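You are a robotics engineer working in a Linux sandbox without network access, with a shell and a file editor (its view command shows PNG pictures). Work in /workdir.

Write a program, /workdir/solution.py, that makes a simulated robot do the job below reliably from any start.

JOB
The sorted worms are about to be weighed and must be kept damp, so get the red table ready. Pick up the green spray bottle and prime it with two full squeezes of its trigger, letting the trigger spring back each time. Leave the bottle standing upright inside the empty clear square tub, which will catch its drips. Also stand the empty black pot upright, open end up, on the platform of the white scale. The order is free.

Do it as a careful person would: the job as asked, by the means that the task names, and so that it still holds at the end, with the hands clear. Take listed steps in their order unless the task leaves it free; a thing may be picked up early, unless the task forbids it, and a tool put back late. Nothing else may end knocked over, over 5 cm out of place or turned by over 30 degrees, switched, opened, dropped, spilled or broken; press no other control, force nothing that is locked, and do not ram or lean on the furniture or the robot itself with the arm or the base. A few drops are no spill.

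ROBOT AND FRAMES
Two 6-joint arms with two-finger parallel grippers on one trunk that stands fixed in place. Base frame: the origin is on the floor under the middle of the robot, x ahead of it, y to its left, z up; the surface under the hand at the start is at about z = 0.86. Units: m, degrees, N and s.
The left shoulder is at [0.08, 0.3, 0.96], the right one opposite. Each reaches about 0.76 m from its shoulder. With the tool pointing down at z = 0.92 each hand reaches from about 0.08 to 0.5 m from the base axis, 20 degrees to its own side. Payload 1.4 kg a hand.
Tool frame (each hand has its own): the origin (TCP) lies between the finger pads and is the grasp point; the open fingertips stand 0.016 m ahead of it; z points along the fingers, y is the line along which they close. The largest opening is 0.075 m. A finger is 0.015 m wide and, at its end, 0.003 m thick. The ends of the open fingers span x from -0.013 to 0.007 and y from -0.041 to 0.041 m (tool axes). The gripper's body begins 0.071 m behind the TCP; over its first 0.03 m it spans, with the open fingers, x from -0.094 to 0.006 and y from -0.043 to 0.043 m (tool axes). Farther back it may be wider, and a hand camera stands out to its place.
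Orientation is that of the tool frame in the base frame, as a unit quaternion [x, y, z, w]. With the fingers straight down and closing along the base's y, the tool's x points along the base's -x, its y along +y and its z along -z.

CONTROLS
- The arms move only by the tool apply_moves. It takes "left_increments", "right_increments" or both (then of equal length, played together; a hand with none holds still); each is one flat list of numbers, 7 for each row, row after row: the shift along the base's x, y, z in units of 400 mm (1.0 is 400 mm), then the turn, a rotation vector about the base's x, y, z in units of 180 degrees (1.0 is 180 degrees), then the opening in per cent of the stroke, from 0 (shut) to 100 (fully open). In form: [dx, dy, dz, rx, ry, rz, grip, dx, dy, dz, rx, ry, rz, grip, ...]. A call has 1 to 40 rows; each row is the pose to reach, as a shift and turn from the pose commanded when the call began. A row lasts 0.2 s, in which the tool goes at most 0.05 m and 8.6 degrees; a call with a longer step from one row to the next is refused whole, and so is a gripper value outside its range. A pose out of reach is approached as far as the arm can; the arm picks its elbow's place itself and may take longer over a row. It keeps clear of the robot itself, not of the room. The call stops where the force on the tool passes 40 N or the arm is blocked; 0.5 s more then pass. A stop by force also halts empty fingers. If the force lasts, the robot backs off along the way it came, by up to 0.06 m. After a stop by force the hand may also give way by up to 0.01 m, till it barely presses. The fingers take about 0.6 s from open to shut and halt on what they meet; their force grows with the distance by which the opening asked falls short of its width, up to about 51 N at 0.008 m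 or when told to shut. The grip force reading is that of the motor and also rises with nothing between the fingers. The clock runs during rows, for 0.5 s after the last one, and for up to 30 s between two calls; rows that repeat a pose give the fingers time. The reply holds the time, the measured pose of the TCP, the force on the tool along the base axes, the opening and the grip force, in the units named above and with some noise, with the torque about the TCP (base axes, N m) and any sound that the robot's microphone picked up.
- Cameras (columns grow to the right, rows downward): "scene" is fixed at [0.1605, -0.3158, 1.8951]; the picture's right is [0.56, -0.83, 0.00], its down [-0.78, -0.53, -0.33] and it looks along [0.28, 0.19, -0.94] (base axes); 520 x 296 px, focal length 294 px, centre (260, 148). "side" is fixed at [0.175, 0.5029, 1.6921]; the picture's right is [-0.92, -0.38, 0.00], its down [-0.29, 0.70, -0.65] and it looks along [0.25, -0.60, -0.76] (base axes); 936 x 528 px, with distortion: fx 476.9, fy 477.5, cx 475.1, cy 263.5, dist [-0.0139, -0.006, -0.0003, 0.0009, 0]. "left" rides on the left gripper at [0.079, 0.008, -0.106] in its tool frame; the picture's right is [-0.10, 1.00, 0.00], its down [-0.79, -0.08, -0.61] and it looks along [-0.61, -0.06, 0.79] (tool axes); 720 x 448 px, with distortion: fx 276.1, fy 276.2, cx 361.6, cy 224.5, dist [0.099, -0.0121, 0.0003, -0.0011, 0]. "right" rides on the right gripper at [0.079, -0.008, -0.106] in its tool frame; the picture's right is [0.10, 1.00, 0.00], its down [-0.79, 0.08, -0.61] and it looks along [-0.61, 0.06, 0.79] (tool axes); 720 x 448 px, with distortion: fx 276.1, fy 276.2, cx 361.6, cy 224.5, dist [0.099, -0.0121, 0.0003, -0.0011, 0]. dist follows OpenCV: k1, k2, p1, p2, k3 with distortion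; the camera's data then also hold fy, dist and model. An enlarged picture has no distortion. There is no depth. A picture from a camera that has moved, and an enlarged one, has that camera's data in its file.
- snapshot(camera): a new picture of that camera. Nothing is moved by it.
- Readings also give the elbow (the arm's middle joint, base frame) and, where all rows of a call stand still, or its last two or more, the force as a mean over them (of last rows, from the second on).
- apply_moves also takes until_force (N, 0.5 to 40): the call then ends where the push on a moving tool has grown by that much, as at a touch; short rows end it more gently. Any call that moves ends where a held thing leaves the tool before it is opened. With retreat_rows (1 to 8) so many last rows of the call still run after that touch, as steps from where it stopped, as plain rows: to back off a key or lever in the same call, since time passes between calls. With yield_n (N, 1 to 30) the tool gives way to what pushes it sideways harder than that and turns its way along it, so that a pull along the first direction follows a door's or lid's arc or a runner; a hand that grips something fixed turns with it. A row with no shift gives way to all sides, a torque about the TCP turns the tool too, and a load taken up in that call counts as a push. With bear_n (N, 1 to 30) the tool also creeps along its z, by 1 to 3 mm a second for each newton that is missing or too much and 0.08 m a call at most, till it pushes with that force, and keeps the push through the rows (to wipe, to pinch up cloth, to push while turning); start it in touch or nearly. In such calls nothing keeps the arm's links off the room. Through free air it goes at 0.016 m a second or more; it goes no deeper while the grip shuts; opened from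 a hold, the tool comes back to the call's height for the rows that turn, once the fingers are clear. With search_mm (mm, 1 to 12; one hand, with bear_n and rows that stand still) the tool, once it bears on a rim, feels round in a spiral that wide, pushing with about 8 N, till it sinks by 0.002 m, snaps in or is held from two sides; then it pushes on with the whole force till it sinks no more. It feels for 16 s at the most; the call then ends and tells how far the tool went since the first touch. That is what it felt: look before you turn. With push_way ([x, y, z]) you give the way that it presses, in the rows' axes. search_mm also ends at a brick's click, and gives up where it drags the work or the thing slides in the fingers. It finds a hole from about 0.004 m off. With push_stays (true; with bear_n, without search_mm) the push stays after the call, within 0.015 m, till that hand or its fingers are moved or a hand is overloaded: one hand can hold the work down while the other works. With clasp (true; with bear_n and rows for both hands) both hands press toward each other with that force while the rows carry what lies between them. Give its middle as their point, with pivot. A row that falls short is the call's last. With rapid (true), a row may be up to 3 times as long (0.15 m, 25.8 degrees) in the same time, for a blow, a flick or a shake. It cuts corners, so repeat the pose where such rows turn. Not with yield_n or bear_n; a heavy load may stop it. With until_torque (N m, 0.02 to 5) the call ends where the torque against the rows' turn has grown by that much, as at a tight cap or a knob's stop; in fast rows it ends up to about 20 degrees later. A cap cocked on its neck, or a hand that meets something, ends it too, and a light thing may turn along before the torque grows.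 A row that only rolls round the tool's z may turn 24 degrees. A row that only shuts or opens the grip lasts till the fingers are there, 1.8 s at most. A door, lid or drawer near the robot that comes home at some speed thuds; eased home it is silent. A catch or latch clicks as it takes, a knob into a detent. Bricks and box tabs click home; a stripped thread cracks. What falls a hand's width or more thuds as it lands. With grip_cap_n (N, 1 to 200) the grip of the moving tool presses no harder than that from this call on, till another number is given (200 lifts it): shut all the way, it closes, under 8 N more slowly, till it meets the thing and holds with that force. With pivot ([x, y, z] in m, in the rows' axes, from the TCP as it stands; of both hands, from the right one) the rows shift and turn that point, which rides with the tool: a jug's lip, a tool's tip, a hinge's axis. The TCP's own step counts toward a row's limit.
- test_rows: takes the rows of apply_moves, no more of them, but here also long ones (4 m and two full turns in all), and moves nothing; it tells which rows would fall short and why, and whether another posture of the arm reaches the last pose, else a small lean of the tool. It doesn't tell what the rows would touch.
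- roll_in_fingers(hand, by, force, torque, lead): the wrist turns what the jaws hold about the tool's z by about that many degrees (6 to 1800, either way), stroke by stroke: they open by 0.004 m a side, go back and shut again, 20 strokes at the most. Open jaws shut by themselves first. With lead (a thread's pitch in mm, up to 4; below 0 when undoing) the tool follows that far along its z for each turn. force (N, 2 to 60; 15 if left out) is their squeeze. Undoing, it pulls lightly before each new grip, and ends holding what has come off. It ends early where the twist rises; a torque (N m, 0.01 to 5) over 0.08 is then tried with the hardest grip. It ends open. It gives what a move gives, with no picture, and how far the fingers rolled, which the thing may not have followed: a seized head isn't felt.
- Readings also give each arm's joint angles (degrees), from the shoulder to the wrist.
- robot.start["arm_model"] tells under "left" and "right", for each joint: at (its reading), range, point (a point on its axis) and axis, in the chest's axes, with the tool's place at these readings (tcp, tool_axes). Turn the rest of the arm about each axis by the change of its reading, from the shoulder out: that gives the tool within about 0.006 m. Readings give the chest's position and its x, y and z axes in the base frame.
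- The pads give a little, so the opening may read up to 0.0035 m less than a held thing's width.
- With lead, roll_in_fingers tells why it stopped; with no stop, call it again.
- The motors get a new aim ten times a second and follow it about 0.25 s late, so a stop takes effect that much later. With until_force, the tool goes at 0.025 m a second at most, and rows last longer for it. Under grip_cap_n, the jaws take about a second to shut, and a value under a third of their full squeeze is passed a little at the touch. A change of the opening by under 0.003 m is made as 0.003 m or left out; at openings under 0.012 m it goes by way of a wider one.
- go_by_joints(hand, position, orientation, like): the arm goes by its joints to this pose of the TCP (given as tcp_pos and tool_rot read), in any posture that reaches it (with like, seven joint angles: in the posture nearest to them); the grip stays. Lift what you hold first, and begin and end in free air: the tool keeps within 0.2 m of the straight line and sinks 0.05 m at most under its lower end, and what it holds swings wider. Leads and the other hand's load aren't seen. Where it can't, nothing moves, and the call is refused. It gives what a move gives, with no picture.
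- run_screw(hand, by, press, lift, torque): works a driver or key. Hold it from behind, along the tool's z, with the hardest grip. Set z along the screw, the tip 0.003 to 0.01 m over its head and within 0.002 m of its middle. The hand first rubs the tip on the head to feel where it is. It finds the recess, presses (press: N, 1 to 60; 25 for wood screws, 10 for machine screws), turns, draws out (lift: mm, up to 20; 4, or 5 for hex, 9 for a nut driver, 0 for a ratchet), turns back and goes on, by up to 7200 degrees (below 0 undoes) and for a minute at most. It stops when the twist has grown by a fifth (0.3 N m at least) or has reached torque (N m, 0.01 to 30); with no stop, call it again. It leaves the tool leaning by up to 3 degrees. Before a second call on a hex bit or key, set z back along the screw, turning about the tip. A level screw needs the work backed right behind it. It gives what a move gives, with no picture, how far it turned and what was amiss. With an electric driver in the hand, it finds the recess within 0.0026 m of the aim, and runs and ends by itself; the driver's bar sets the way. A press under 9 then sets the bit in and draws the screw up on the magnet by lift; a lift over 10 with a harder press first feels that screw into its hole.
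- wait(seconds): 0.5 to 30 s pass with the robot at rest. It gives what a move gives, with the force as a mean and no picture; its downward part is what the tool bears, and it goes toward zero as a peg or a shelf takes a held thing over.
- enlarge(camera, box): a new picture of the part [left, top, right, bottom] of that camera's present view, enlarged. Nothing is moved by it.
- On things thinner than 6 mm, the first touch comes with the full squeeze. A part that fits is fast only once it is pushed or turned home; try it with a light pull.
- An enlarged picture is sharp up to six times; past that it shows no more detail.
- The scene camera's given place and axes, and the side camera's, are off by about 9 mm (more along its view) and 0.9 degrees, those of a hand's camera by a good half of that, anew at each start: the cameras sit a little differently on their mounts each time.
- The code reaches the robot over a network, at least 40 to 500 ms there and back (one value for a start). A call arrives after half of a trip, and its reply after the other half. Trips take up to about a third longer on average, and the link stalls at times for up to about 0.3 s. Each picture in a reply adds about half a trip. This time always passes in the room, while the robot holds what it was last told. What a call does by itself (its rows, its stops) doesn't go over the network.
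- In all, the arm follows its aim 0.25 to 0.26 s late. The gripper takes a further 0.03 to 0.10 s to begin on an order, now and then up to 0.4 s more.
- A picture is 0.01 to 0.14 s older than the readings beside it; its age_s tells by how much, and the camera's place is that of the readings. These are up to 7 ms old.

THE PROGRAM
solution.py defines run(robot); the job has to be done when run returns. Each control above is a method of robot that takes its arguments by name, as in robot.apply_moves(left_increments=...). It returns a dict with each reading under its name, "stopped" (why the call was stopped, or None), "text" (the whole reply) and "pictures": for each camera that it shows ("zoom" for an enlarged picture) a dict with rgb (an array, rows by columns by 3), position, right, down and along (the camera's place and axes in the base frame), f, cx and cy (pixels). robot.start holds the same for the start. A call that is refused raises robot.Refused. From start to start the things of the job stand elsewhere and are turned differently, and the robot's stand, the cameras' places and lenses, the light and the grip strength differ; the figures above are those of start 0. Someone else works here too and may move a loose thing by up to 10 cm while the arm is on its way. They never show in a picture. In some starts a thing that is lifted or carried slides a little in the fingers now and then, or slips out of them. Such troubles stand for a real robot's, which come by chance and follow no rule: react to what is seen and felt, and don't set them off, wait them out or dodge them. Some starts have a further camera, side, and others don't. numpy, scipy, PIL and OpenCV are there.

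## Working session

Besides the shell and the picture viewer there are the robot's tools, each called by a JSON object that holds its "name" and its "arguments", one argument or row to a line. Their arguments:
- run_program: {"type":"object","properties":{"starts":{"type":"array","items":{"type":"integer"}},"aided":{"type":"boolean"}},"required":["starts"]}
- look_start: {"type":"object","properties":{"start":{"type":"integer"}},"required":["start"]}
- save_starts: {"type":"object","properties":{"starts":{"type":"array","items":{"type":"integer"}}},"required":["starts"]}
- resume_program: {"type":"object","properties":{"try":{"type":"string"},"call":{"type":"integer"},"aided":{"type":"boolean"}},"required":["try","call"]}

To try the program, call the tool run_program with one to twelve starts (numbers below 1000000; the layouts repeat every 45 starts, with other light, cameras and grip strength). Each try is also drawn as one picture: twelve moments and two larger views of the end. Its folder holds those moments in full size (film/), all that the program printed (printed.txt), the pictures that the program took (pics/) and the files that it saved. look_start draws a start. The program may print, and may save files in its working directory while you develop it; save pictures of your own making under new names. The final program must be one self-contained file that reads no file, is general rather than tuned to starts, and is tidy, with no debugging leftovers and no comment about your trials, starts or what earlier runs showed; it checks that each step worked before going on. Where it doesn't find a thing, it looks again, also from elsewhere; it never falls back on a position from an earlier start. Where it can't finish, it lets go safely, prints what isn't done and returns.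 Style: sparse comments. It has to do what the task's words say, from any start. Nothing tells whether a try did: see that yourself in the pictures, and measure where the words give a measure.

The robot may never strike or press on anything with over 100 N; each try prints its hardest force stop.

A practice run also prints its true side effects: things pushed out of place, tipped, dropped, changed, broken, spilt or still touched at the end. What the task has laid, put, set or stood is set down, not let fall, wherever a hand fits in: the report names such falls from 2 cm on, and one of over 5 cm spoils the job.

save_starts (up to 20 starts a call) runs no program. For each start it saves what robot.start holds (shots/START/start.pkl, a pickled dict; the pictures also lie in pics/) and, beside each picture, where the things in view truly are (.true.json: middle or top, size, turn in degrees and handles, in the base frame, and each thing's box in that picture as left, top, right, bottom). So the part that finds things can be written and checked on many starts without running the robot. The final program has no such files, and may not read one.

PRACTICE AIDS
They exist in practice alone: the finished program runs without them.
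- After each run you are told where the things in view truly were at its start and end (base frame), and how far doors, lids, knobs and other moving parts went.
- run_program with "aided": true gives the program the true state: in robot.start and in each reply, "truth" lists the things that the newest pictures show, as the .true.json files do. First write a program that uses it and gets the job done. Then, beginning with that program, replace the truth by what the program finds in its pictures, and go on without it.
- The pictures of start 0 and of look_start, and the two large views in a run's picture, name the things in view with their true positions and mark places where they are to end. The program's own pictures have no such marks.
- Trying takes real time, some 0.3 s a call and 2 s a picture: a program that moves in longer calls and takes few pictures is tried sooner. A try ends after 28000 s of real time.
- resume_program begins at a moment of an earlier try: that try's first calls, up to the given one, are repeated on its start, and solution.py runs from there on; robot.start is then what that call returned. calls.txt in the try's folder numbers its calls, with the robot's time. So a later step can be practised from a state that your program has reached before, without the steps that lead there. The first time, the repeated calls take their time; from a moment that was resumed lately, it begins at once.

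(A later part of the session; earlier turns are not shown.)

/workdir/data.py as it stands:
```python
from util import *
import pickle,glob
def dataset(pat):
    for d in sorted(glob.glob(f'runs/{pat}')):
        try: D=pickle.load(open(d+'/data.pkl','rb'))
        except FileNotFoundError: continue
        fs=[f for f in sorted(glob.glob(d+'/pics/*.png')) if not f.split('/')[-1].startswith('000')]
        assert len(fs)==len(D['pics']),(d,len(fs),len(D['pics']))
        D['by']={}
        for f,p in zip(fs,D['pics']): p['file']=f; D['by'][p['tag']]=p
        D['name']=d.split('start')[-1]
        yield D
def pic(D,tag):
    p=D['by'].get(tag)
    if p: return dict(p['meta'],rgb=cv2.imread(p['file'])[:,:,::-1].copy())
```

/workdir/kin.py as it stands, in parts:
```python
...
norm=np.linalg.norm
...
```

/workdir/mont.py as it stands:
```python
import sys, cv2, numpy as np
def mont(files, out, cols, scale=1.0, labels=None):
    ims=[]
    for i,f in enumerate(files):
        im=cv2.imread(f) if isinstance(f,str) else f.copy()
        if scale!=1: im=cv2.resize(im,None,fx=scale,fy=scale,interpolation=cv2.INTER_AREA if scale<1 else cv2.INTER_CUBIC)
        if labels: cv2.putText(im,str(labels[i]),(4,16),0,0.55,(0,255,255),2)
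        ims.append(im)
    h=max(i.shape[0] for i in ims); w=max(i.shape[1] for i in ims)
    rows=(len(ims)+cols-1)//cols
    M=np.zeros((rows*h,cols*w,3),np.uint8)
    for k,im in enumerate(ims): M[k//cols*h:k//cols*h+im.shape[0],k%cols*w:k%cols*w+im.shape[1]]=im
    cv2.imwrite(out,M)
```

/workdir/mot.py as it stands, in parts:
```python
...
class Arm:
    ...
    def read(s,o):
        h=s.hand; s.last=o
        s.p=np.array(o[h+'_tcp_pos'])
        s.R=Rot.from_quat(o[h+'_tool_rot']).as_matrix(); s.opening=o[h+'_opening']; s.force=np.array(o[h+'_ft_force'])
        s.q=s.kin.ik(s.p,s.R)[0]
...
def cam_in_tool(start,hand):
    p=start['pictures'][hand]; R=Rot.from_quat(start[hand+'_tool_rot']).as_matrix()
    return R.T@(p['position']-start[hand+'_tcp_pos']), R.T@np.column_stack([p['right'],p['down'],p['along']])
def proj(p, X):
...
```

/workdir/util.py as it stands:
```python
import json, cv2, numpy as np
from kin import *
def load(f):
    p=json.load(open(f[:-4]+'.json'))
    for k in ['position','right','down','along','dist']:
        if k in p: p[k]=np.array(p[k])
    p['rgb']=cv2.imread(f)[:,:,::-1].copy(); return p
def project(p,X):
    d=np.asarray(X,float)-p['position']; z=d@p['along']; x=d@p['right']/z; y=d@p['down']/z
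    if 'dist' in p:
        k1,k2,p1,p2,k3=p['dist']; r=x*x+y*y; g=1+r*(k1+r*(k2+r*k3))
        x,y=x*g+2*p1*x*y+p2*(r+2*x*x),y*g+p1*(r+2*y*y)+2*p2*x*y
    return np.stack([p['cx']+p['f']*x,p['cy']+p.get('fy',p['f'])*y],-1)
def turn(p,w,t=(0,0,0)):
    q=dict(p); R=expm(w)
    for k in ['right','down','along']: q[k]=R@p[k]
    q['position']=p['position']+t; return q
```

View /workdir/view/a.png

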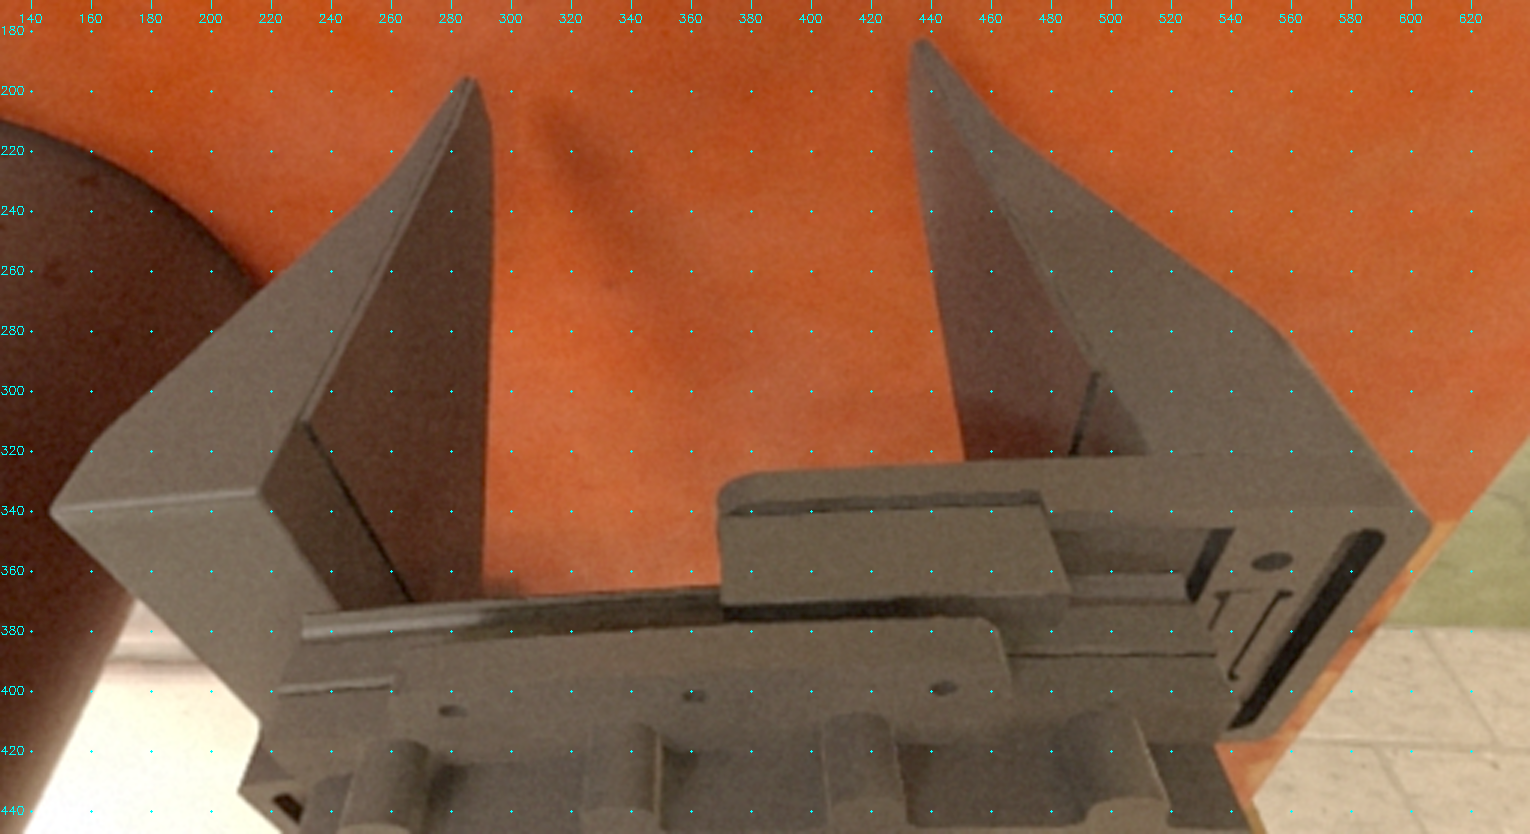

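```bash
mkdir -p /workdir/src; cd /workdir/src; cat > a_geo.py <<'E'
"""Prime the spray bottle, stand it in the tub, and stand the pot on the scale."""
import itertools

import cv2
import numpy as np
from numpy.linalg import inv, norm
from scipy.spatial import ConvexHull
from scipy.spatial.transform import Rotation

TABLE = 0.86
UP = np.array([0.0, 0.0, 1.0])


# ---------------------------------------------------------------- geometry

def spin(axis, degrees):
    c, s = np.cos(np.radians(degrees)), np.sin(np.radians(degrees))
    return np.array({'x': [[1, 0, 0], [0, c, -s], [0, s, c]],
                     'y': [[c, 0, s], [0, 1, 0], [-s, 0, c]],
                     'z': [[c, -s, 0], [s, c, 0], [0, 0, 1]]}[axis], float)


def from_rotvec(w):
    return cv2.Rodrigues(np.array(w, float))[0]


def to_rotvec(R):
    return Rotation.from_matrix(R[:3, :3]).as_rotvec()


def frame(p=(0, 0, 0), R=np.eye(3)):
    T = np.eye(4)
    T[:3, :3], T[:3, 3] = R, p
    return T


def standing(x, y, yaw=0.0, z=TABLE):
    return frame((x, y, z), spin('z', yaw))


def pointing(heading, pitch, roll=0.0):
    """Tool axes with the fingers along a heading, pitched below the horizontal."""
    return spin('z', heading) @ spin('y', 90 + pitch) @ spin('z', roll)


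def apply(T, points):
    return np.asarray(points) @ T[:3, :3].T + T[:3, 3]


def shifted(T, by):
    return frame(T[:3, 3] + by, T[:3, :3])


def offset(A, B):
    """Shift and turn (radians) that take pose A to pose B."""
    return np.r_[B[:3, 3] - A[:3, 3], to_rotvec(B[:3, :3] @ A[:3, :3].T)]


def moved(T, by):
    return frame(T[:3, 3] + by[:3], from_rotvec(by[3:]) @ T[:3, :3])


def apart(A, B):
    return norm(A[:2, 3] - B[:2, 3])


def bearing(v):
    return np.degrees(np.arctan2(v[1], v[0]))


def tilt(T):
    return np.degrees(np.arccos(np.clip(T[2, 2], -1, 1)))


def wrap(degrees):
    return (degrees + 180) % 360 - 180


def ramp(value, low, high):
    return np.clip((value - low) / (high - low), 0, 1)

E
cat > b_vis.py <<'E'

# ---------------------------------------------------------------- pictures

ANY, GREEN, ORANGE, WHITE, DARK, WIRE = range(6)


class View:
    """A picture as an undistorted pinhole camera, with a map for each colour."""

    def __init__(self, picture, pose=None):
        rgb, self.f = np.ascontiguousarray(picture['rgb'][..., :3]), picture['f']
        self.centre = np.array([picture['cx'], picture['cy']]) - 0.5
        if picture.get('dist') is not None:
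            lens = np.array([[self.f, 0, self.centre[0]], [0, picture.get('fy', self.f), self.centre[1]], [0, 0, 1]])
            ideal = lens.copy()
            ideal[1, 1] = self.f
            rgb = cv2.undistort(rgb, lens, np.array(picture['dist'], float), None, ideal)
        self.pose = camera_pose(picture) if pose is None else pose
        self.size = np.array(rgb.shape[1::-1])
        self.rgb = cv2.GaussianBlur(rgb.astype(np.float32), (0, 0), 0.7)
        r, g, b = cv2.split(self.rgb)
        self.maps = {ANY: np.ones_like(r),
                     GREEN: ramp((g - r) / (g + r + 16), 0.0, 0.12),
                     ORANGE: ramp((g - b) / (r + 10), 0.22, 0.36) * ramp((r - g) / (r + 10), 0.05, 0.2) * ramp(r, 50, 90),
                     WHITE: ramp(b / (r + 5), 0.45, 0.65) * ramp(g, 55, 100),
                     DARK: ramp(np.maximum(r, g), 95, 50)}

    def project(self, points):
        local = (points - self.pose[:3, 3]) @ self.pose[:3, :3]
        return self.centre + self.f * local[..., :2] / np.maximum(local[..., 2:], 0.01)

    def pixel(self, point):
        """The size of a pixel at a point."""
        return max((point - self.pose[:3, 3]) @ self.pose[:3, 2], 0.05) / self.f

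    def inside(self, pixels, margin=2):
        return ((pixels > margin) & (pixels < self.size - 1 - margin)).all(-1)


def camera_pose(picture):
    axes = np.column_stack([picture[k] for k in ('right', 'down', 'along')])
    return frame(picture['position'], Rotation.from_matrix(axes).as_matrix())


def sample(image, pixels):
    return cv2.remap(image, pixels.astype(np.float32), None, cv2.INTER_LINEAR, borderMode=cv2.BORDER_REPLICATE)


class Shape:
    """Coloured convex parts and free lines, whose outline can be drawn for any camera."""

    def __init__(self, parts=(), lines=()):
        self.parts = [(np.array(points, float), colour) for points, colour in parts]
        self.lines = [(np.array(points, float), colour) for points, colour in lines]
        self.planes = [np.unique(ConvexHull(points).equations.round(6), axis=0) for points, _ in self.parts]
        points = np.vstack([points for points, _ in self.parts + self.lines])
        self.middle = (points.min(0) + points.max(0)) / 2
        self.radius = norm(points - self.middle, axis=1).max()

    def outline(self, view, T, spacing):
        """Visible outline points (own frame), their outward normals in the picture, and their colours."""
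        chains = []
        for points, colour in self.parts:
            hull = cv2.convexHull(view.project(apply(T, points)).astype(np.float32), returnPoints=False)[:, 0]
            chains.append((points[np.r_[hull, hull[0]]], colour))
        found = []
        for index, (chain, colour) in enumerate(chains + self.lines):
            steps = np.diff(view.project(apply(T, chain)), axis=0)
            length = norm(steps, axis=1) + 1e-9
            ends = np.cumsum(length)
            at = np.arange(min(spacing, ends[-1]) / 2, ends[-1], max(spacing, ends[-1] / 300))
            i = np.searchsorted(ends, at)
            points = chain[i + 1] + (chain[i] - chain[i + 1]) * ((ends[i] - at) / length[i])[:, None]
            normals = steps[i, ::-1] * [1, -1] / length[i, None]
            found.append(np.column_stack([points, normals, np.tile([colour, index], (len(i), 1))]))
        found = np.vstack(found)
        eye = apply(inv(T), view.pose[:3, 3])
        outward = found[:, 3:5] @ view.pose[:3, :2].T @ T[:3, :3]
        rays = found[:, :3] + 0.0008 * outward - eye
        seen = np.ones(len(found), bool)
        for index, planes in enumerate(self.planes):
            slope = rays @ planes[:, :3].T + 1e-12
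            t = -(planes[:, :3] @ eye + planes[:, 3]) / slope
            enter, leave = np.where(slope < 0, t, 0).max(1), np.where(slope > 0, t, 9).min(1)
            hides = (enter < 1 - 0.003 / norm(rays, axis=1)) | (found[:, 5] == self.parts[index][1])
            seen &= ~((enter < leave) & hides & (found[:, 6] != index))
        return found[seen, :3], found[seen, 3:5], found[seen, 5].astype(int)


def edge_strength(view, pixels, normals, colours, reach, width):
    """For each outline point, how much each step along its normal looks like its edge or line."""
    pad = width + 4
    line = pixels[:, None] + np.arange(-reach - pad, reach + pad + 1)[:, None] * normals[:, None]
    along = normals[:, None, ::-1] * [1, -1]
    rgb = sum(sample(view.rgb, line + k * along) for k in (-2, 0, 2)) / 3

    def at(profile, k):
        return profile[:, pad - 1 + k:profile.shape[1] - pad + 1 + k]

    contrast = norm(at(rgb, 1) - at(rgb, -1), axis=2) / (6 + 0.05 * at(rgb, 0).max(2))
    blue = rgb[..., 2] / (rgb[..., 0] + 30)
    ridge = np.maximum(at(blue, 0) - np.maximum(at(blue, width), at(blue, -width)), 0) / 0.025
    contrast = np.where(colours[:, None] == WIRE, ridge, contrast)
    peak = (contrast[:, 1:-1] >= contrast[:, :-2]) & (contrast[:, 1:-1] > contrast[:, 2:])
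    strength = contrast ** 2 / (1 + contrast ** 2)
    for colour in set(colours) - {ANY, WIRE}:
        rows = colours == colour
        share = sample(view.maps[colour], line[rows])
        strength[rows] *= 0.2 + 0.8 * at(share, -2) * (1 - 0.7 * at(share, 3))
    return strength[:, 1:-1] * peak * view.inside(at(line, 0))[:, 1:-1]


def fit(shape, views, T, spread, reach, prior=None):
    """Moves a pose until the shape's outline lies on the pictures' edges; gives the pose and its match (0 to 1).

    spread holds the doubt of the prior pose in x, y, z (m) and about them (degrees).
    """
    prior = T if prior is None else prior
    stiffness = np.diag(1 / np.r_[spread[:3], np.radians(spread[3:])] ** 2)
    pixel = min(view.pixel(apply(T, shape.middle)) for view in views)
    blur, last = max(reach / pixel / 2, 1.5), False
    while True:
        span = int(2.5 * blur) + 2
        steps = np.arange(-span, span + 1)
        jacobians, strengths, count = [], [], 0
        for view in views:
            size = view.pixel(apply(T, shape.middle))
            points, normals, colours = shape.outline(view, T, max(2.5, 0.003 / size))
            world = apply(T, points)
            pixels = view.project(world)
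            keep = view.inside(pixels)
            count += len(keep)
            if keep.sum() < 8:
                continue
            world, pixels, normals = world[keep], pixels[keep], normals[keep]
            push = np.column_stack([view.f * normals, -((pixels - view.centre) * normals).sum(1)]) @ view.pose[:3, :3].T
            push /= ((world - view.pose[:3, 3]) @ view.pose[:3, 2])[:, None]
            jacobians.append(np.column_stack([push, np.cross(world - T[:3, 3], push)]))
            strengths.append(edge_strength(view, pixels, normals, colours[keep], span, int(np.clip(0.004 / size, 2, 8))))
        if not jacobians:
            return T, 0.0
        J, strength = np.vstack(jacobians), np.vstack(strengths)
        if last:
            return T, (strength * np.exp(-steps ** 2 / 8)).max(1).sum() / max(len(J), 0.4 * count)
        change, strayed = np.zeros(6), offset(prior, T)
        for _ in range(6):
            weights = strength * np.exp(-(steps - (J @ change)[:, None]) ** 2 / (2 * blur ** 2))
            total = weights.sum(1) + 1e-9
            trust = total / (total + 0.15) / (blur ** 2 * 6)
            change = np.linalg.solve(J.T @ (J * trust[:, None]) + stiffness,
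                                     J.T @ (trust * (weights @ steps) / total) - stiffness @ strayed)
        T, last, blur = moved(T, change), blur < 1.3, max(blur * 0.7, 1.2)

E
cd ..; cat > dev.py <<'E'
import glob,json,pickle,sys,os,time
for _f in sorted(glob.glob('/workdir/src/[a-y]_*.py')): exec(compile(open(_f).read(),_f,'exec'))
from mont import mont
from data import dataset,pic
np.set_printoptions(precision=4,suppress=True,linewidth=200)
def load(f):
    p=json.load(open(f[:-4]+'.json')); p['rgb']=cv2.imread(f)[:,:,::-1].copy(); return p
def shot(n): return pickle.load(open(f'/workdir/shots/{n}/start.pkl','rb'))
SHOTS=sorted(int(d) for d in os.listdir('/workdir/shots') if os.path.exists(f'/workdir/shots/{d}/start.pkl'))
def hand_pose(o,h): return frame(o[h+'_tcp_pos'],Rotation.from_quat(o[h+'_tool_rot']).as_matrix())
def draw(view,items,k=1,crop=None):
    im=np.clip(view.rgb[:,:,::-1],0,255).astype(np.uint8).copy()
    if k!=1: im=cv2.resize(im,None,fx=k,fy=k,interpolation=cv2.INTER_CUBIC)
    for j,(shape,T) in enumerate(items):
        X,n,c=shape.outline(view,T,4/k)
        for u in view.project(apply(T,X)):
            if abs(u).max()<5000: cv2.circle(im,tuple(np.round((u+.5)*k-.5).astype(int).tolist()),1 if k>1.5 else 0,[(255,255,0),(255,0,255),(255,0,0),(0,255,255)][j%4],-1)
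    if crop:
        shape,T=items[0]; u=view.project(apply(T,shape.middle))*k; h=crop*shape.radius/view.pixel(apply(T,shape.middle))*k
        im=cv2.warpAffine(im,np.array([[150/h,0,150-u[0]*150/h],[0,150/h,150-u[1]*150/h]]),(300,300),flags=cv2.INTER_AREA)
    return im
E
cat > f1.py <<'E'
from dev import *
s=shot(7); p=s['pictures']['left']; M=inv(hand_pose(s,'left'))@camera_pose(p); print(M)
print(inv(hand_pose(s,'right'))@camera_pose(s['pictures']['right']))
K=np.array([[p['f'],0,p['cx']-.5],[0,p['fy'],p['cy']-.5],[0,0,1]])
def back(uv,ax,val,M=M):
    x=cv2.undistortPoints(np.array([[uv]],float),K,np.array(p['dist'],float))[0,0]; d=M[:3,:3]@np.r_[x,1]
    return M[:3,3]+d*(val-M[ax,3])/d[ax]
for uv in [(291,360),(294,235),(293,210),(288,196),(231,310),(216,334)]: print(uv,back(uv,1,-.0375))
for uv in [(283,196),(258,229),(162,317),(147,340),(216,334),(231,310)]: print(uv,back(uv,0,.005))
for uv in [(451,322),(434,215),(432,196),(434,184),(495,293)]: print(uv,back(uv,1,.0375))
for uv in [(440,183),(464,212),(554,280),(607,344),(495,293),(370,335),(380,327),(450,323)]: print(uv,back(uv,0,.005))
for uv in [(215,410),(555,414)]: print(uv,back(uv,2,-.07))
E
python3 f1.py
```

```text
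[[-0.0987 -0.7865 -0.6096  0.079 ]
 [ 0.9951 -0.078  -0.0604  0.008 ]
 [ 0.     -0.6126  0.7904 -0.1059]
 [ 0.      0.      0.      1.    ]]
[[ 0.096  -0.7878 -0.6084  0.0792]
 [ 0.9954  0.076   0.0587 -0.0075]
 [-0.0001 -0.6112  0.7915 -0.1063]
 [ 0.      0.      0.      1.    ]]
(291, 360) [-0.0487 -0.0375 -0.0399]
(294, 235) [-0.0135 -0.0375  0.009 ]
(293, 210) [-0.0038 -0.0375  0.0187]
(288, 196) [ 0.0057 -0.0375  0.0177]
(231, 310) [ 0.0112 -0.0375 -0.0548]
(216, 334) [ 0.0128 -0.0375 -0.0632]
(283, 196) [ 0.005  -0.0407  0.0194]
(258, 229) [ 0.005  -0.0459 -0.0077]
(162, 317) [ 0.005  -0.0633 -0.0505]
(147, 340) [ 0.005  -0.0631 -0.0581]
(216, 334) [ 0.005  -0.0429 -0.0582]
(231, 310) [ 0.005  -0.0417 -0.0501]
(451, 322) [-0.0381  0.0375 -0.032 ]
(434, 215) [-0.0094  0.0375  0.0115]
(432, 196) [-0.0023  0.0375  0.0188]
(434, 184) [0.0062 0.0375 0.0164]
(495, 293) [ 0.0151  0.0375 -0.0576]
(440, 183) [0.005  0.0411 0.0189]
(464, 212) [ 0.005   0.0454 -0.0072]
(554, 280) [ 0.005   0.0608 -0.046 ]
(607, 344) [ 0.005   0.0618 -0.0661]
(495, 293) [ 0.005   0.0422 -0.05  ]
(370, 335) [ 0.005   0.0033 -0.0621]
(380, 327) [ 0.005   0.0063 -0.0598]
(450, 323) [ 0.005   0.0263 -0.0595]
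(215, 410) [-0.0158 -0.0461 -0.07  ]
(555, 414) [-0.0273  0.0569 -0.07  ]
```

```bash
cd /workdir; cat > f2.py <<'E'
from dev import *
from scipy.optimize import least_squares
V=np.array([[-0.045,-0.0375,-0.037],[-0.0135,-0.0375,0.007],[-0.0038,-0.0375,0.016],[0.005,-0.0375,0.016],[0.005,-0.0407,0.017],[0.005,-0.0455,-0.008],[0.005,-0.0633,-0.052],[0.005,-0.0631,-0.06],[-0.025,-0.0631,-0.062],
 [-0.027,0.0615,-0.068],[0.005,0.0618,-0.068],[0.005,0.0608,-0.048],[0.005,0.0454,-0.008],[0.005,0.0411,0.017],[0.005,0.0375,0.016],[-0.0038,0.0375,0.016],[-0.0135,0.0375,0.007],[-0.036,0.0375,-0.028],
 [0.005,0.035,-0.061],[0.005,0.005,-0.061]])
CH=[range(0,9),range(9,18),range(18,20)]
def shape_for(V,h,M):
    W=V*[1,1 if h=='left' else -1,1]; W=apply(inv(M),W)
    return Shape(lines=[(W[list(c)][::(1 if h=='left' else -1)],ANY) for c in CH])
def calib(sh,views):
    best=[fit(sh,views,frame(t),(.006,.006,.009,.6,.6,.6),0.006,prior=np.eye(4)) for t in itertools.product((-.007,0,.007),(-.007,0,.007),(-.012,0,.012))]
    return max(best,key=lambda b:b[1])
if __name__=='__main__':
    R={}; ims=[]
    for n in SHOTS[:30]:
        s=shot(n)
        for h in('left','right'):
            p=s['pictures'][h]; M=inv(hand_pose(s,h))@camera_pose(p); v=View(p,np.eye(4)); sh=shape_for(V,h,M)
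            t=time.time(); T,sc=calib(sh,[v]); R[n,h]=T,sc,M
            print(n,h,round(sc,2),(T[:3,3]*1000).round(1),np.degrees(to_rotvec(T)).round(2),round(time.time()-t,1))
            ims.append(draw(v,[(sh,T)])[150:,80:660])
    pickle.dump(R,open('view/f2.pkl','wb'))
    mont(ims[:18],'view/a.png',3,0.9)
E
python3 f2.py | head -30
```

```text
0 left 0.86 [ 2.8 -3.9  1.8] [-0.05 -0.02 -0.38] 0.3
0 right 0.83 [ 0.4 -2.7 -6.6] [ 0.19 -0.07 -0.47] 0.3
1 left 0.82 [-2.6  2.   2.4] [ 0.02 -0.16  0.12] 0.3
1 right 0.83 [3.2 2.4 3.5] [ 0.33 -0.05 -0.24] 0.3
2 left 0.85 [ 3.8  3.5 -2.1] [0.51 0.1  0.25] 0.2
2 right 0.84 [-1.7  6.5 -2.1] [0.23 0.17 0.19] 0.2
3 left 0.86 [ 2.5 -6.3 -3.6] [ 0.33 -0.02  0.03] 0.2
3 right 0.89 [-5.2 -2.4  2.5] [0.1  0.12 0.3 ] 0.3
4 left 0.85 [4.7 0.  0.5] [0.1  0.19 0.28] 0.3
4 right 0.86 [-4.3  3.8 -4.4] [-0.29  0.22  0.26] 0.3
6 left 0.82 [ 1.5  0.2 -2.6] [ 0.03 -0.16 -0.16] 0.3
6 right 0.82 [0.3 0.6 7.6] [0.19 0.12 0.06] 0.3
7 left 0.86 [-0. -1.  1.] [0.01 0.03 0.08] 0.3
7 right 0.86 [ 1.7  2.2 -6.7] [ 0.17 -0.01 -0.16] 0.3
8 left 0.78 [ -2.8   7.7 -15.7] [0.04 0.08 0.01] 0.3
8 right 0.84 [-1.4  4.7 11.4] [-0.1   0.31  0.39] 0.3
9 left 0.79 [ 5.6  7.3 -6.2] [-0.65 -0.35 -0.58] 0.3
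9 right 0.81 [1.2 4.3 3.6] [-0.    0.02 -0.12] 0.3
10 left 0.82 [ -0.6   0.3 -12.2] [ 0.09 -0.01  0.24] 0.3
10 right 0.88 [-2.1 -1.   3.6] [ 0.1   0.08 -0.15] 0.3
11 left 0.82 [ 2.7  0.2 -7. ] [ 0.03 -0.17 -0.14] 0.3
11 right 0.88 [-1.  -0.1  0.3] [-0.19 -0.04 -0.18] 0.3
12 left 0.81 [  4.   -0.2 -12.5] [ 0.38 -0.12 -0.37] 0.3
12 right 0.87 [-0.3  3.6 -2.6] [-0.02  0.11 -0.13] 0.3
13 left 0.8 [ 4.9 -3.1  0.6] [-0.24 -0.2  -0.65] 0.3
13 right 0.89 [-1.6 -1.5  2.8] [-0.2   0.07  0.09] 0.3
14 left 0.87 [2.1 3.4 4.3] [0.07 0.06 0.21] 0.3
14 right 0.88 [-2.8 -0.1 -7.3] [-0.03  0.    0.03] 0.3
15 left 0.85 [ 0.1  2.8 -5.1] [ 0.28 -0.12  0.01] 0.3
15 right 0.9 [-1.9  0.   4. ] [0.11 0.27 0.55] 0.3
```

View /workdir/view/a.png

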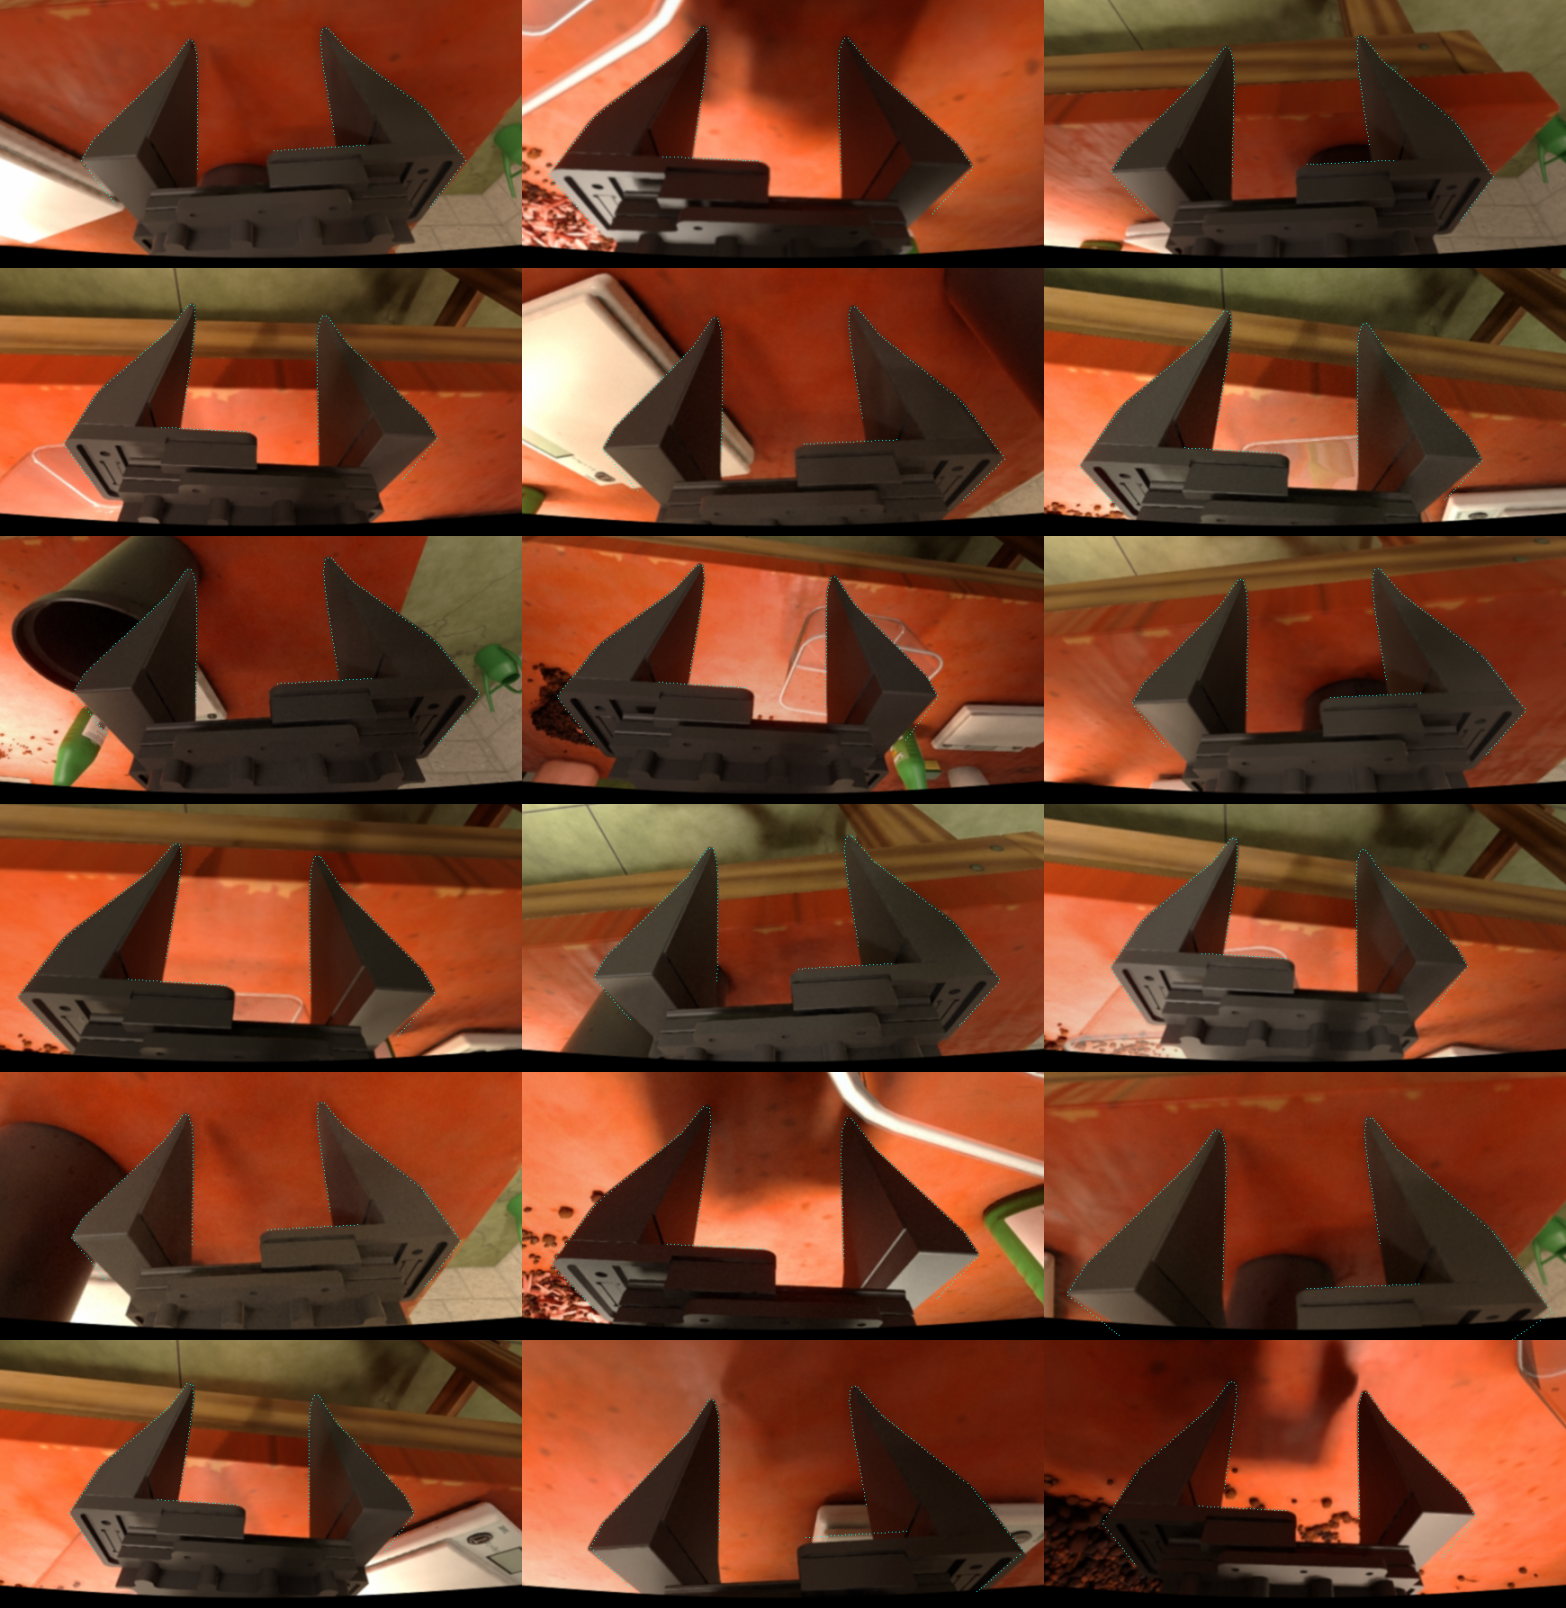

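```bash
cd /workdir; python3 - <<'E'
s=open('src/b_vis.py').read()
old=s[s.index("            ideal = lens.copy()"):s.index("        self.pose = camera_pose(picture) if")]
new="""            maps = cv2.initUndistortRectifyMap(lens, np.array(picture['dist'], float), None, ideal, rgb.shape[1::-1], cv2.CV_32FC2)
            rgb = sample(rgb, maps[0])
"""
s=s.replace(old,new).replace("""            lens = np.array([[self.f, 0, self.centre[0]], [0, picture.get('fy', self.f), self.centre[1]], [0, 0, 1]])
""","""            lens, ideal = (np.array([[self.f, 0, self.centre[0]], [0, fy, self.centre[1]], [0, 0, 1]])
                           for fy in (picture.get('fy', self.f), self.f))
""")
open('src/b_vis.py','w').write(s)
E
cat > f3.py <<'E'
from f2 import *
items=[]
for n in SHOTS:
    s=shot(n)
    for h in('left','right'):
        p=s['pictures'][h]; M=inv(hand_pose(s,h))@camera_pose(p); v=View(p,np.eye(4)); v.maps={}
        items.append([n,h,M,v,calib(shape_for(V,h,M),[v])[0]])
segs=[(i,i+1) for c in CH for i in list(c)[:-1]]
V0=V.copy()
for it in range(4):
    obs=[]
    for k,(n,h,M,v,T) in enumerate(items):
        W=apply(T@inv(M),V*[1,1 if h=='left' else -1,1]); U=v.project(W); o=[]
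        for j,(a,b) in enumerate(segs):
            L=norm(U[b]-U[a]); t=np.linspace(0,1,int(L/5)+3)[1:-1]; u=U[a]+(U[b]-U[a])*t[:,None]; d=(U[b]-U[a])/L; nn=np.tile([d[1],-d[0]],(len(t),1))
            st=edge_strength(v,u,nn,np.zeros(len(t),int),5,2)*np.exp(-np.arange(-5,6)**2/18); ok=st.max(1)>.35
            for uu in (u+(st.argmax(1)-5)[:,None]*nn)[ok]: o.append([a,b,*uu])
        obs.append(np.array(o))
    def res(k,x,Vx):
        n,h,M,v,_=items[k]; o=obs[k]
        U=v.project(apply(moved(np.eye(4),x)@inv(M),Vx*[1,1 if h=='left' else -1,1])); A=U[o[:,0].astype(int)]; B=U[o[:,1].astype(int)]
        d=(B-A)/norm(B-A,axis=1)[:,None]; e=o[:,2:]-A
        return d[:,0]*e[:,1]-d[:,1]*e[:,0]
    sv=np.full(V.shape,0.004); sv[[0,1,2,3,14,15,16,17],1]=1e-4
    sc=np.r_[.0035,.0035,.006,np.radians([.35]*3)]
    X=np.array([offset(np.eye(4),i[4]) for i in items])
    for gn in range(3):
        nv=V.size; H=np.zeros((nv+6*len(items),)*2); g=np.zeros(len(H)); rr=[]
        for k in range(len(items)):
            r=res(k,X[k],V); w=1/(1+(r/1.0)**2)/2; rr.append(r)
            J=np.column_stack([(res(k,X[k],V+1e-6*e.reshape(V.shape))-r)/1e-6 for e in np.eye(nv)]+[(res(k,X[k]+1e-6*e,V)-r)/1e-6 for e in np.eye(6)])
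            ix=np.r_[np.arange(nv),nv+6*k+np.arange(6)]; H[np.ix_(ix,ix)]+=J.T@(J*w[:,None]); g[ix]-=J.T@(w*r)
        pr=np.r_[sv.ravel(),np.tile(sc,len(items))]**-2; H+=np.diag(pr); g-=pr*np.r_[(V-V0).ravel(),X.ravel()]
        d=np.linalg.solve(H,g); V=V+d[:nv].reshape(V.shape); X+=d[nv:].reshape(-1,6)
    print(np.median(abs(np.concatenate(rr))),X.mean(0),X.std(0))
    for k,i in enumerate(items): i[4]=fit(shape_for(V,i[1],i[2]),[i[3]],moved(np.eye(4),X[k]),(.004,.004,.007,.4,.4,.4),0.003,prior=np.eye(4))[0]
print((V*1000).round(1)); np.save('view/V.npy',V)
sc=[calib(shape_for(V,h,M),[v]) for n,h,M,v,T in items]
print(np.sort([s for _,s in sc])[:10], np.sort([norm(T[:3,3]-i[4][:3,3]) for (T,_),i in zip(sc,items)])[-10:])
E
time python3 f3.py
```

```text
0.24545749686291263 [-0.      0.0001 -0.0009 -0.      0.0004 -0.0003] [0.0031 0.0032 0.006  0.005  0.003  0.0048]
0.0789404896477941 [-0.      0.0001 -0.001  -0.      0.0003 -0.0006] [0.0031 0.0031 0.006  0.0041 0.0025 0.0044]
0.04539211621513983 [-0.      0.0001 -0.001  -0.      0.0002 -0.0004] [0.0031 0.0031 0.006  0.004  0.0024 0.0041]
0.03714265885845691 [-0.      0.0001 -0.001  -0.      0.0002 -0.0004] [0.0031 0.0031 0.006  0.0038 0.0023 0.0041]
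[[-44.8 -37.5 -37.1]
 [-17.5 -37.5   3.5]
 [ -5.4 -37.5  16.4]
 [  4.7 -37.5  16.3]
 [  6.8 -39.1  14.2]
 [  7.1 -43.6 -12.7]
 [  7.7 -60.3 -54.4]
 [  7.7 -60.4 -62.2]
 [-25.  -60.  -62.5]
 [-27.   61.4 -69.1]
 [  5.3  61.3 -69.1]
 [  7.5  59.4 -50.2]
 [  7.5  44.1 -13.4]
 [  6.8  39.7  13.7]
 [  5.9  37.5  14.9]
 [ -4.   37.5  15. ]
 [-15.2  37.5   3. ]
 [-35.   37.6 -28.5]
 [  8.5  34.9 -64.2]
 [  7.8   4.9 -64. ]]
[0.7531 0.8083 0.8419 0.8462 0.8478 0.8524 0.8577 0.864  0.8656 0.8699] [0.0002 0.0003 0.0003 0.0003 0.0003 0.0003 0.0003 0.0003 0.0003 0.0004]
real	1m11.813s
user	1m10.448s
sys	0m0.788s
```

```bash
cd /workdir; cat > src/c_shapes.py <<'E'

# ---------------------------------------------------------------- the things

def ring(z, half_x, half_y=None, power=2.0, count=32):
    a = np.linspace(0, 2 * np.pi, count, endpoint=False)
    x, y = (np.sign(w) * np.abs(w) ** (2 / power) for w in (np.cos(a), np.sin(a)))
    return np.column_stack([half_x * x, (half_y or half_x) * y, np.full(count, z)])


def rounded(z, half_x, half_y, radius, centre=(0, 0)):
    a = np.radians([90 * corner + 22.5 * k for corner in range(4) for k in range(5)])
    signs = np.repeat([[1, 1], [-1, 1], [-1, -1], [1, -1]], 5, axis=0)
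    flat = signs * [half_x - radius, half_y - radius] + radius * np.column_stack([np.cos(a), np.sin(a)])
    return np.column_stack([flat + centre, np.full(20, z)])


def slab(profile, half):
    """A side profile of (x, z) in mm, given a thickness."""
    return np.array([[x, side * half, z] for x, z in profile for side in (-1, 1)]) / 1000


def stack(*layers):
    return np.vstack(layers)


def closed(loop):
    return np.vstack([loop, loop[:1]])


# The bottle's origin is under its neck, with the nozzle along +x.
BOTTLE = Shape([
    (stack(ring(0.001, 0.037, 0.024, 2.6), ring(0.008, 0.040, 0.026, 2.6), ring(0.078, 0.040, 0.026, 2.6),
           ring(0.092, 0.0365, 0.0245, 2.5), ring(0.131, 0.0145)), GREEN),
    (stack(ring(0.125, 0.0135, count=16), ring(0.158, 0.0135, count=16)), GREEN),
    (stack(ring(0.158, 0.0165), ring(0.178, 0.0165)), ORANGE),
    (stack(ring(0.178, 0.0105, count=16), ring(0.192, 0.0105, count=16)), ORANGE),
    (slab([(46, 201), (46, 225), (-24, 221), (-33, 214), (-18, 192), (12, 192)], 11), WHITE),
    (slab([(-33, 214), (-40, 184), (-36, 180), (-18, 192)], 10), WHITE),
    (slab([(46, 205), (59.5, 205), (59.5, 221), (46, 221)], 8), ORANGE),
    (slab([(41, 200), (31, 200), (39, 170), (48, 170)], 6), ORANGE),
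    (slab([(39, 170), (48, 170), (46, 153), (39, 153)], 6), ORANGE)])

POT_HEIGHT, POT_RADIUS = 0.153, 0.0645
POT = Shape([(stack(ring(0.0, 0.049, count=48), ring(0.14, 0.061, count=48)), DARK),
             (stack(ring(0.14, POT_RADIUS, count=48), ring(POT_HEIGHT, POT_RADIUS, count=48)), DARK)])

# The scale's origin is under the middle of its platform, with the keys toward -y.
PLATFORM_TOP = 0.029
SCALE = Shape([(stack(*(rounded(z, 0.105, 0.0965, 0.01, (0, -0.0235)) for z in (0.003, 0.022))), WHITE),
               (stack(*(rounded(z, 0.102, 0.070, 0.008) for z in (0.022, PLATFORM_TOP))), WHITE)],
              [(closed(ring(0.023, 0.0105) + [x, -0.093, 0]), ANY) for x in (-0.081, 0.081)]
              + [(closed(rounded(0.0225, 0.034, 0.0155, 0.001, (0, -0.0935))), ANY)])

TUB_HEIGHT, TUB_FLOOR = 0.078, 0.004
TUB = Shape(lines=[(closed(rounded(0.076, 0.092, 0.092, 0.032)), WIRE), (closed(rounded(0.003, 0.076, 0.076, 0.026)), WIRE)])

# The open left gripper's outline as its camera sees it, in mm of the tool frame; the right one is its mirror image.
FINGER_OUTLINE = (
    [(-44.8, -37.5, -37.1), (-17.5, -37.5, 3.5), (-5.4, -37.5, 16.4), (4.7, -37.5, 16.3), (6.8, -39.1, 14.2),
     (7.1, -43.6, -12.7), (7.7, -60.3, -54.4), (7.7, -60.4, -62.2), (-25.0, -60.0, -62.5)],
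    [(-27.0, 61.4, -69.1), (5.3, 61.3, -69.1), (7.5, 59.4, -50.2), (7.5, 44.1, -13.4), (6.8, 39.7, 13.7),
     (5.9, 37.5, 14.9), (-4.0, 37.5, 15.0), (-15.2, 37.5, 3.0), (-35.0, 37.6, -28.5)],
    [(8.5, 34.9, -64.2), (7.8, 4.9, -64.0)])

E
cat >> dev.py <<'E'
def truth_poses(T):
    if isinstance(T,list): T={t['name']:t for t in T}
    o={}
    if 'water mister' in T:
        b=T['water mister']; c=np.array(b['centre'])+0.01*spin('z',b['yaw'])[:,0]; o['bottle']=standing(c[0],c[1],b['yaw']+180)
    if 'black pot' in T: o['pot']=standing(*T['black pot']['centre'][:2])
    if 'scale platform' in T: o['scale']=standing(*T['scale platform']['top'][:2],T['scale']['yaw'] if 'scale' in T else T['scale platform']['yaw'])
    if 'clear weighing tub' in T: o['tub']=standing(*T['clear weighing tub']['centre'][:2],T['clear weighing tub']['yaw'])
    return o
SH=dict(bottle=BOTTLE,pot=POT,scale=SCALE,tub=TUB); LONG=dict(bottle='water mister',pot='black pot',scale='scale platform',tub='clear weighing tub')
def all_sets(): return list(dataset('009*'))+list(dataset('010*'))
E
cat > g1.py <<'E'
from dev import *
ims=[];lab=[]
for D in all_sets()[:5]:
    P=truth_poses(D['truth'])
    for k in SH:
        p=pic(D,'side:'+LONG[k]); v=View(p)
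        T,sc=fit(SH[k],[v],P[k],(.03,.03,.012,1,1,10),0.03)
        print(D['name'],k,round(sc,2),(offset(P[k],T)*[1e3,1e3,1e3,57,57,57]).round(1))
        ims.append(cv2.resize(draw(v,[(SH[k],T)],2)[:,2*204:2*732],(400,400),interpolation=cv2.INTER_AREA))
mont(ims,'view/a.png',4)
E
python3 g1.py
```

```text
0 bottle 0.47 [14.5 -4.8 -9.9  1.   1.  -0.5]
0 pot 0.49 [ 3.9  1.  -0.4 -0.1 -0.2  0.7]
0 scale 0.77 [ 7.8 -4.3 -3.8  0.8  0.1  0.7]
0 tub 0.88 [ 4.8 16.2 16.9 -0.   0.3  0.5]
1 bottle 0.38 [ 4.3 -7.8 -5.7  1.1 -0.1  0.2]
1 pot 0.49 [-0.8  9.2 10.7  0.3 -0.   3. ]
1 scale 0.72 [ 2.4 -5.4 -2.6  1.   0.4 -0.6]
1 tub 0.88 [-6.3 30.6 17.3  0.3 -0.2 -0.6]
4 bottle 0.36 [  0.7   4.2 -13.4  -1.2   0.3   1.8]
4 pot 0.58 [-11.1  -6.4   2.3  -0.5   0.1   0.6]
4 scale 0.71 [  4.6  16.2 -19.1   0.3  -0.1  -0.3]
4 tub 0.89 [-15.3  -6.3  14.7  -0.1   0.2   0.7]
12 bottle 0.48 [ 15.3  12.2 -10.7  -0.2  -0.3   0.8]
12 pot 0.59 [-1.  -0.4  3.4 -0.4  0.2  0.7]
12 scale 0.87 [ 18.7  22.5 -20.8  -0.5   0.3  -0.3]
12 tub 0.81 [-8.8 -3.7 18.9 -0.1  0.4  0.2]
14 bottle 0.33 [  7.5 -13.5  -8.    0.   -0.4  -1.5]
14 pot 0.38 [-4.   0.7  1.8  0.3  0.5 -0.8]
14 scale 0.57 [ 10.5 -23.7 -20.2   0.3   0.2  -0.4]
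14 tub 0.9 [-12.3  28.2  20.    0.    0.4   0.2]
```

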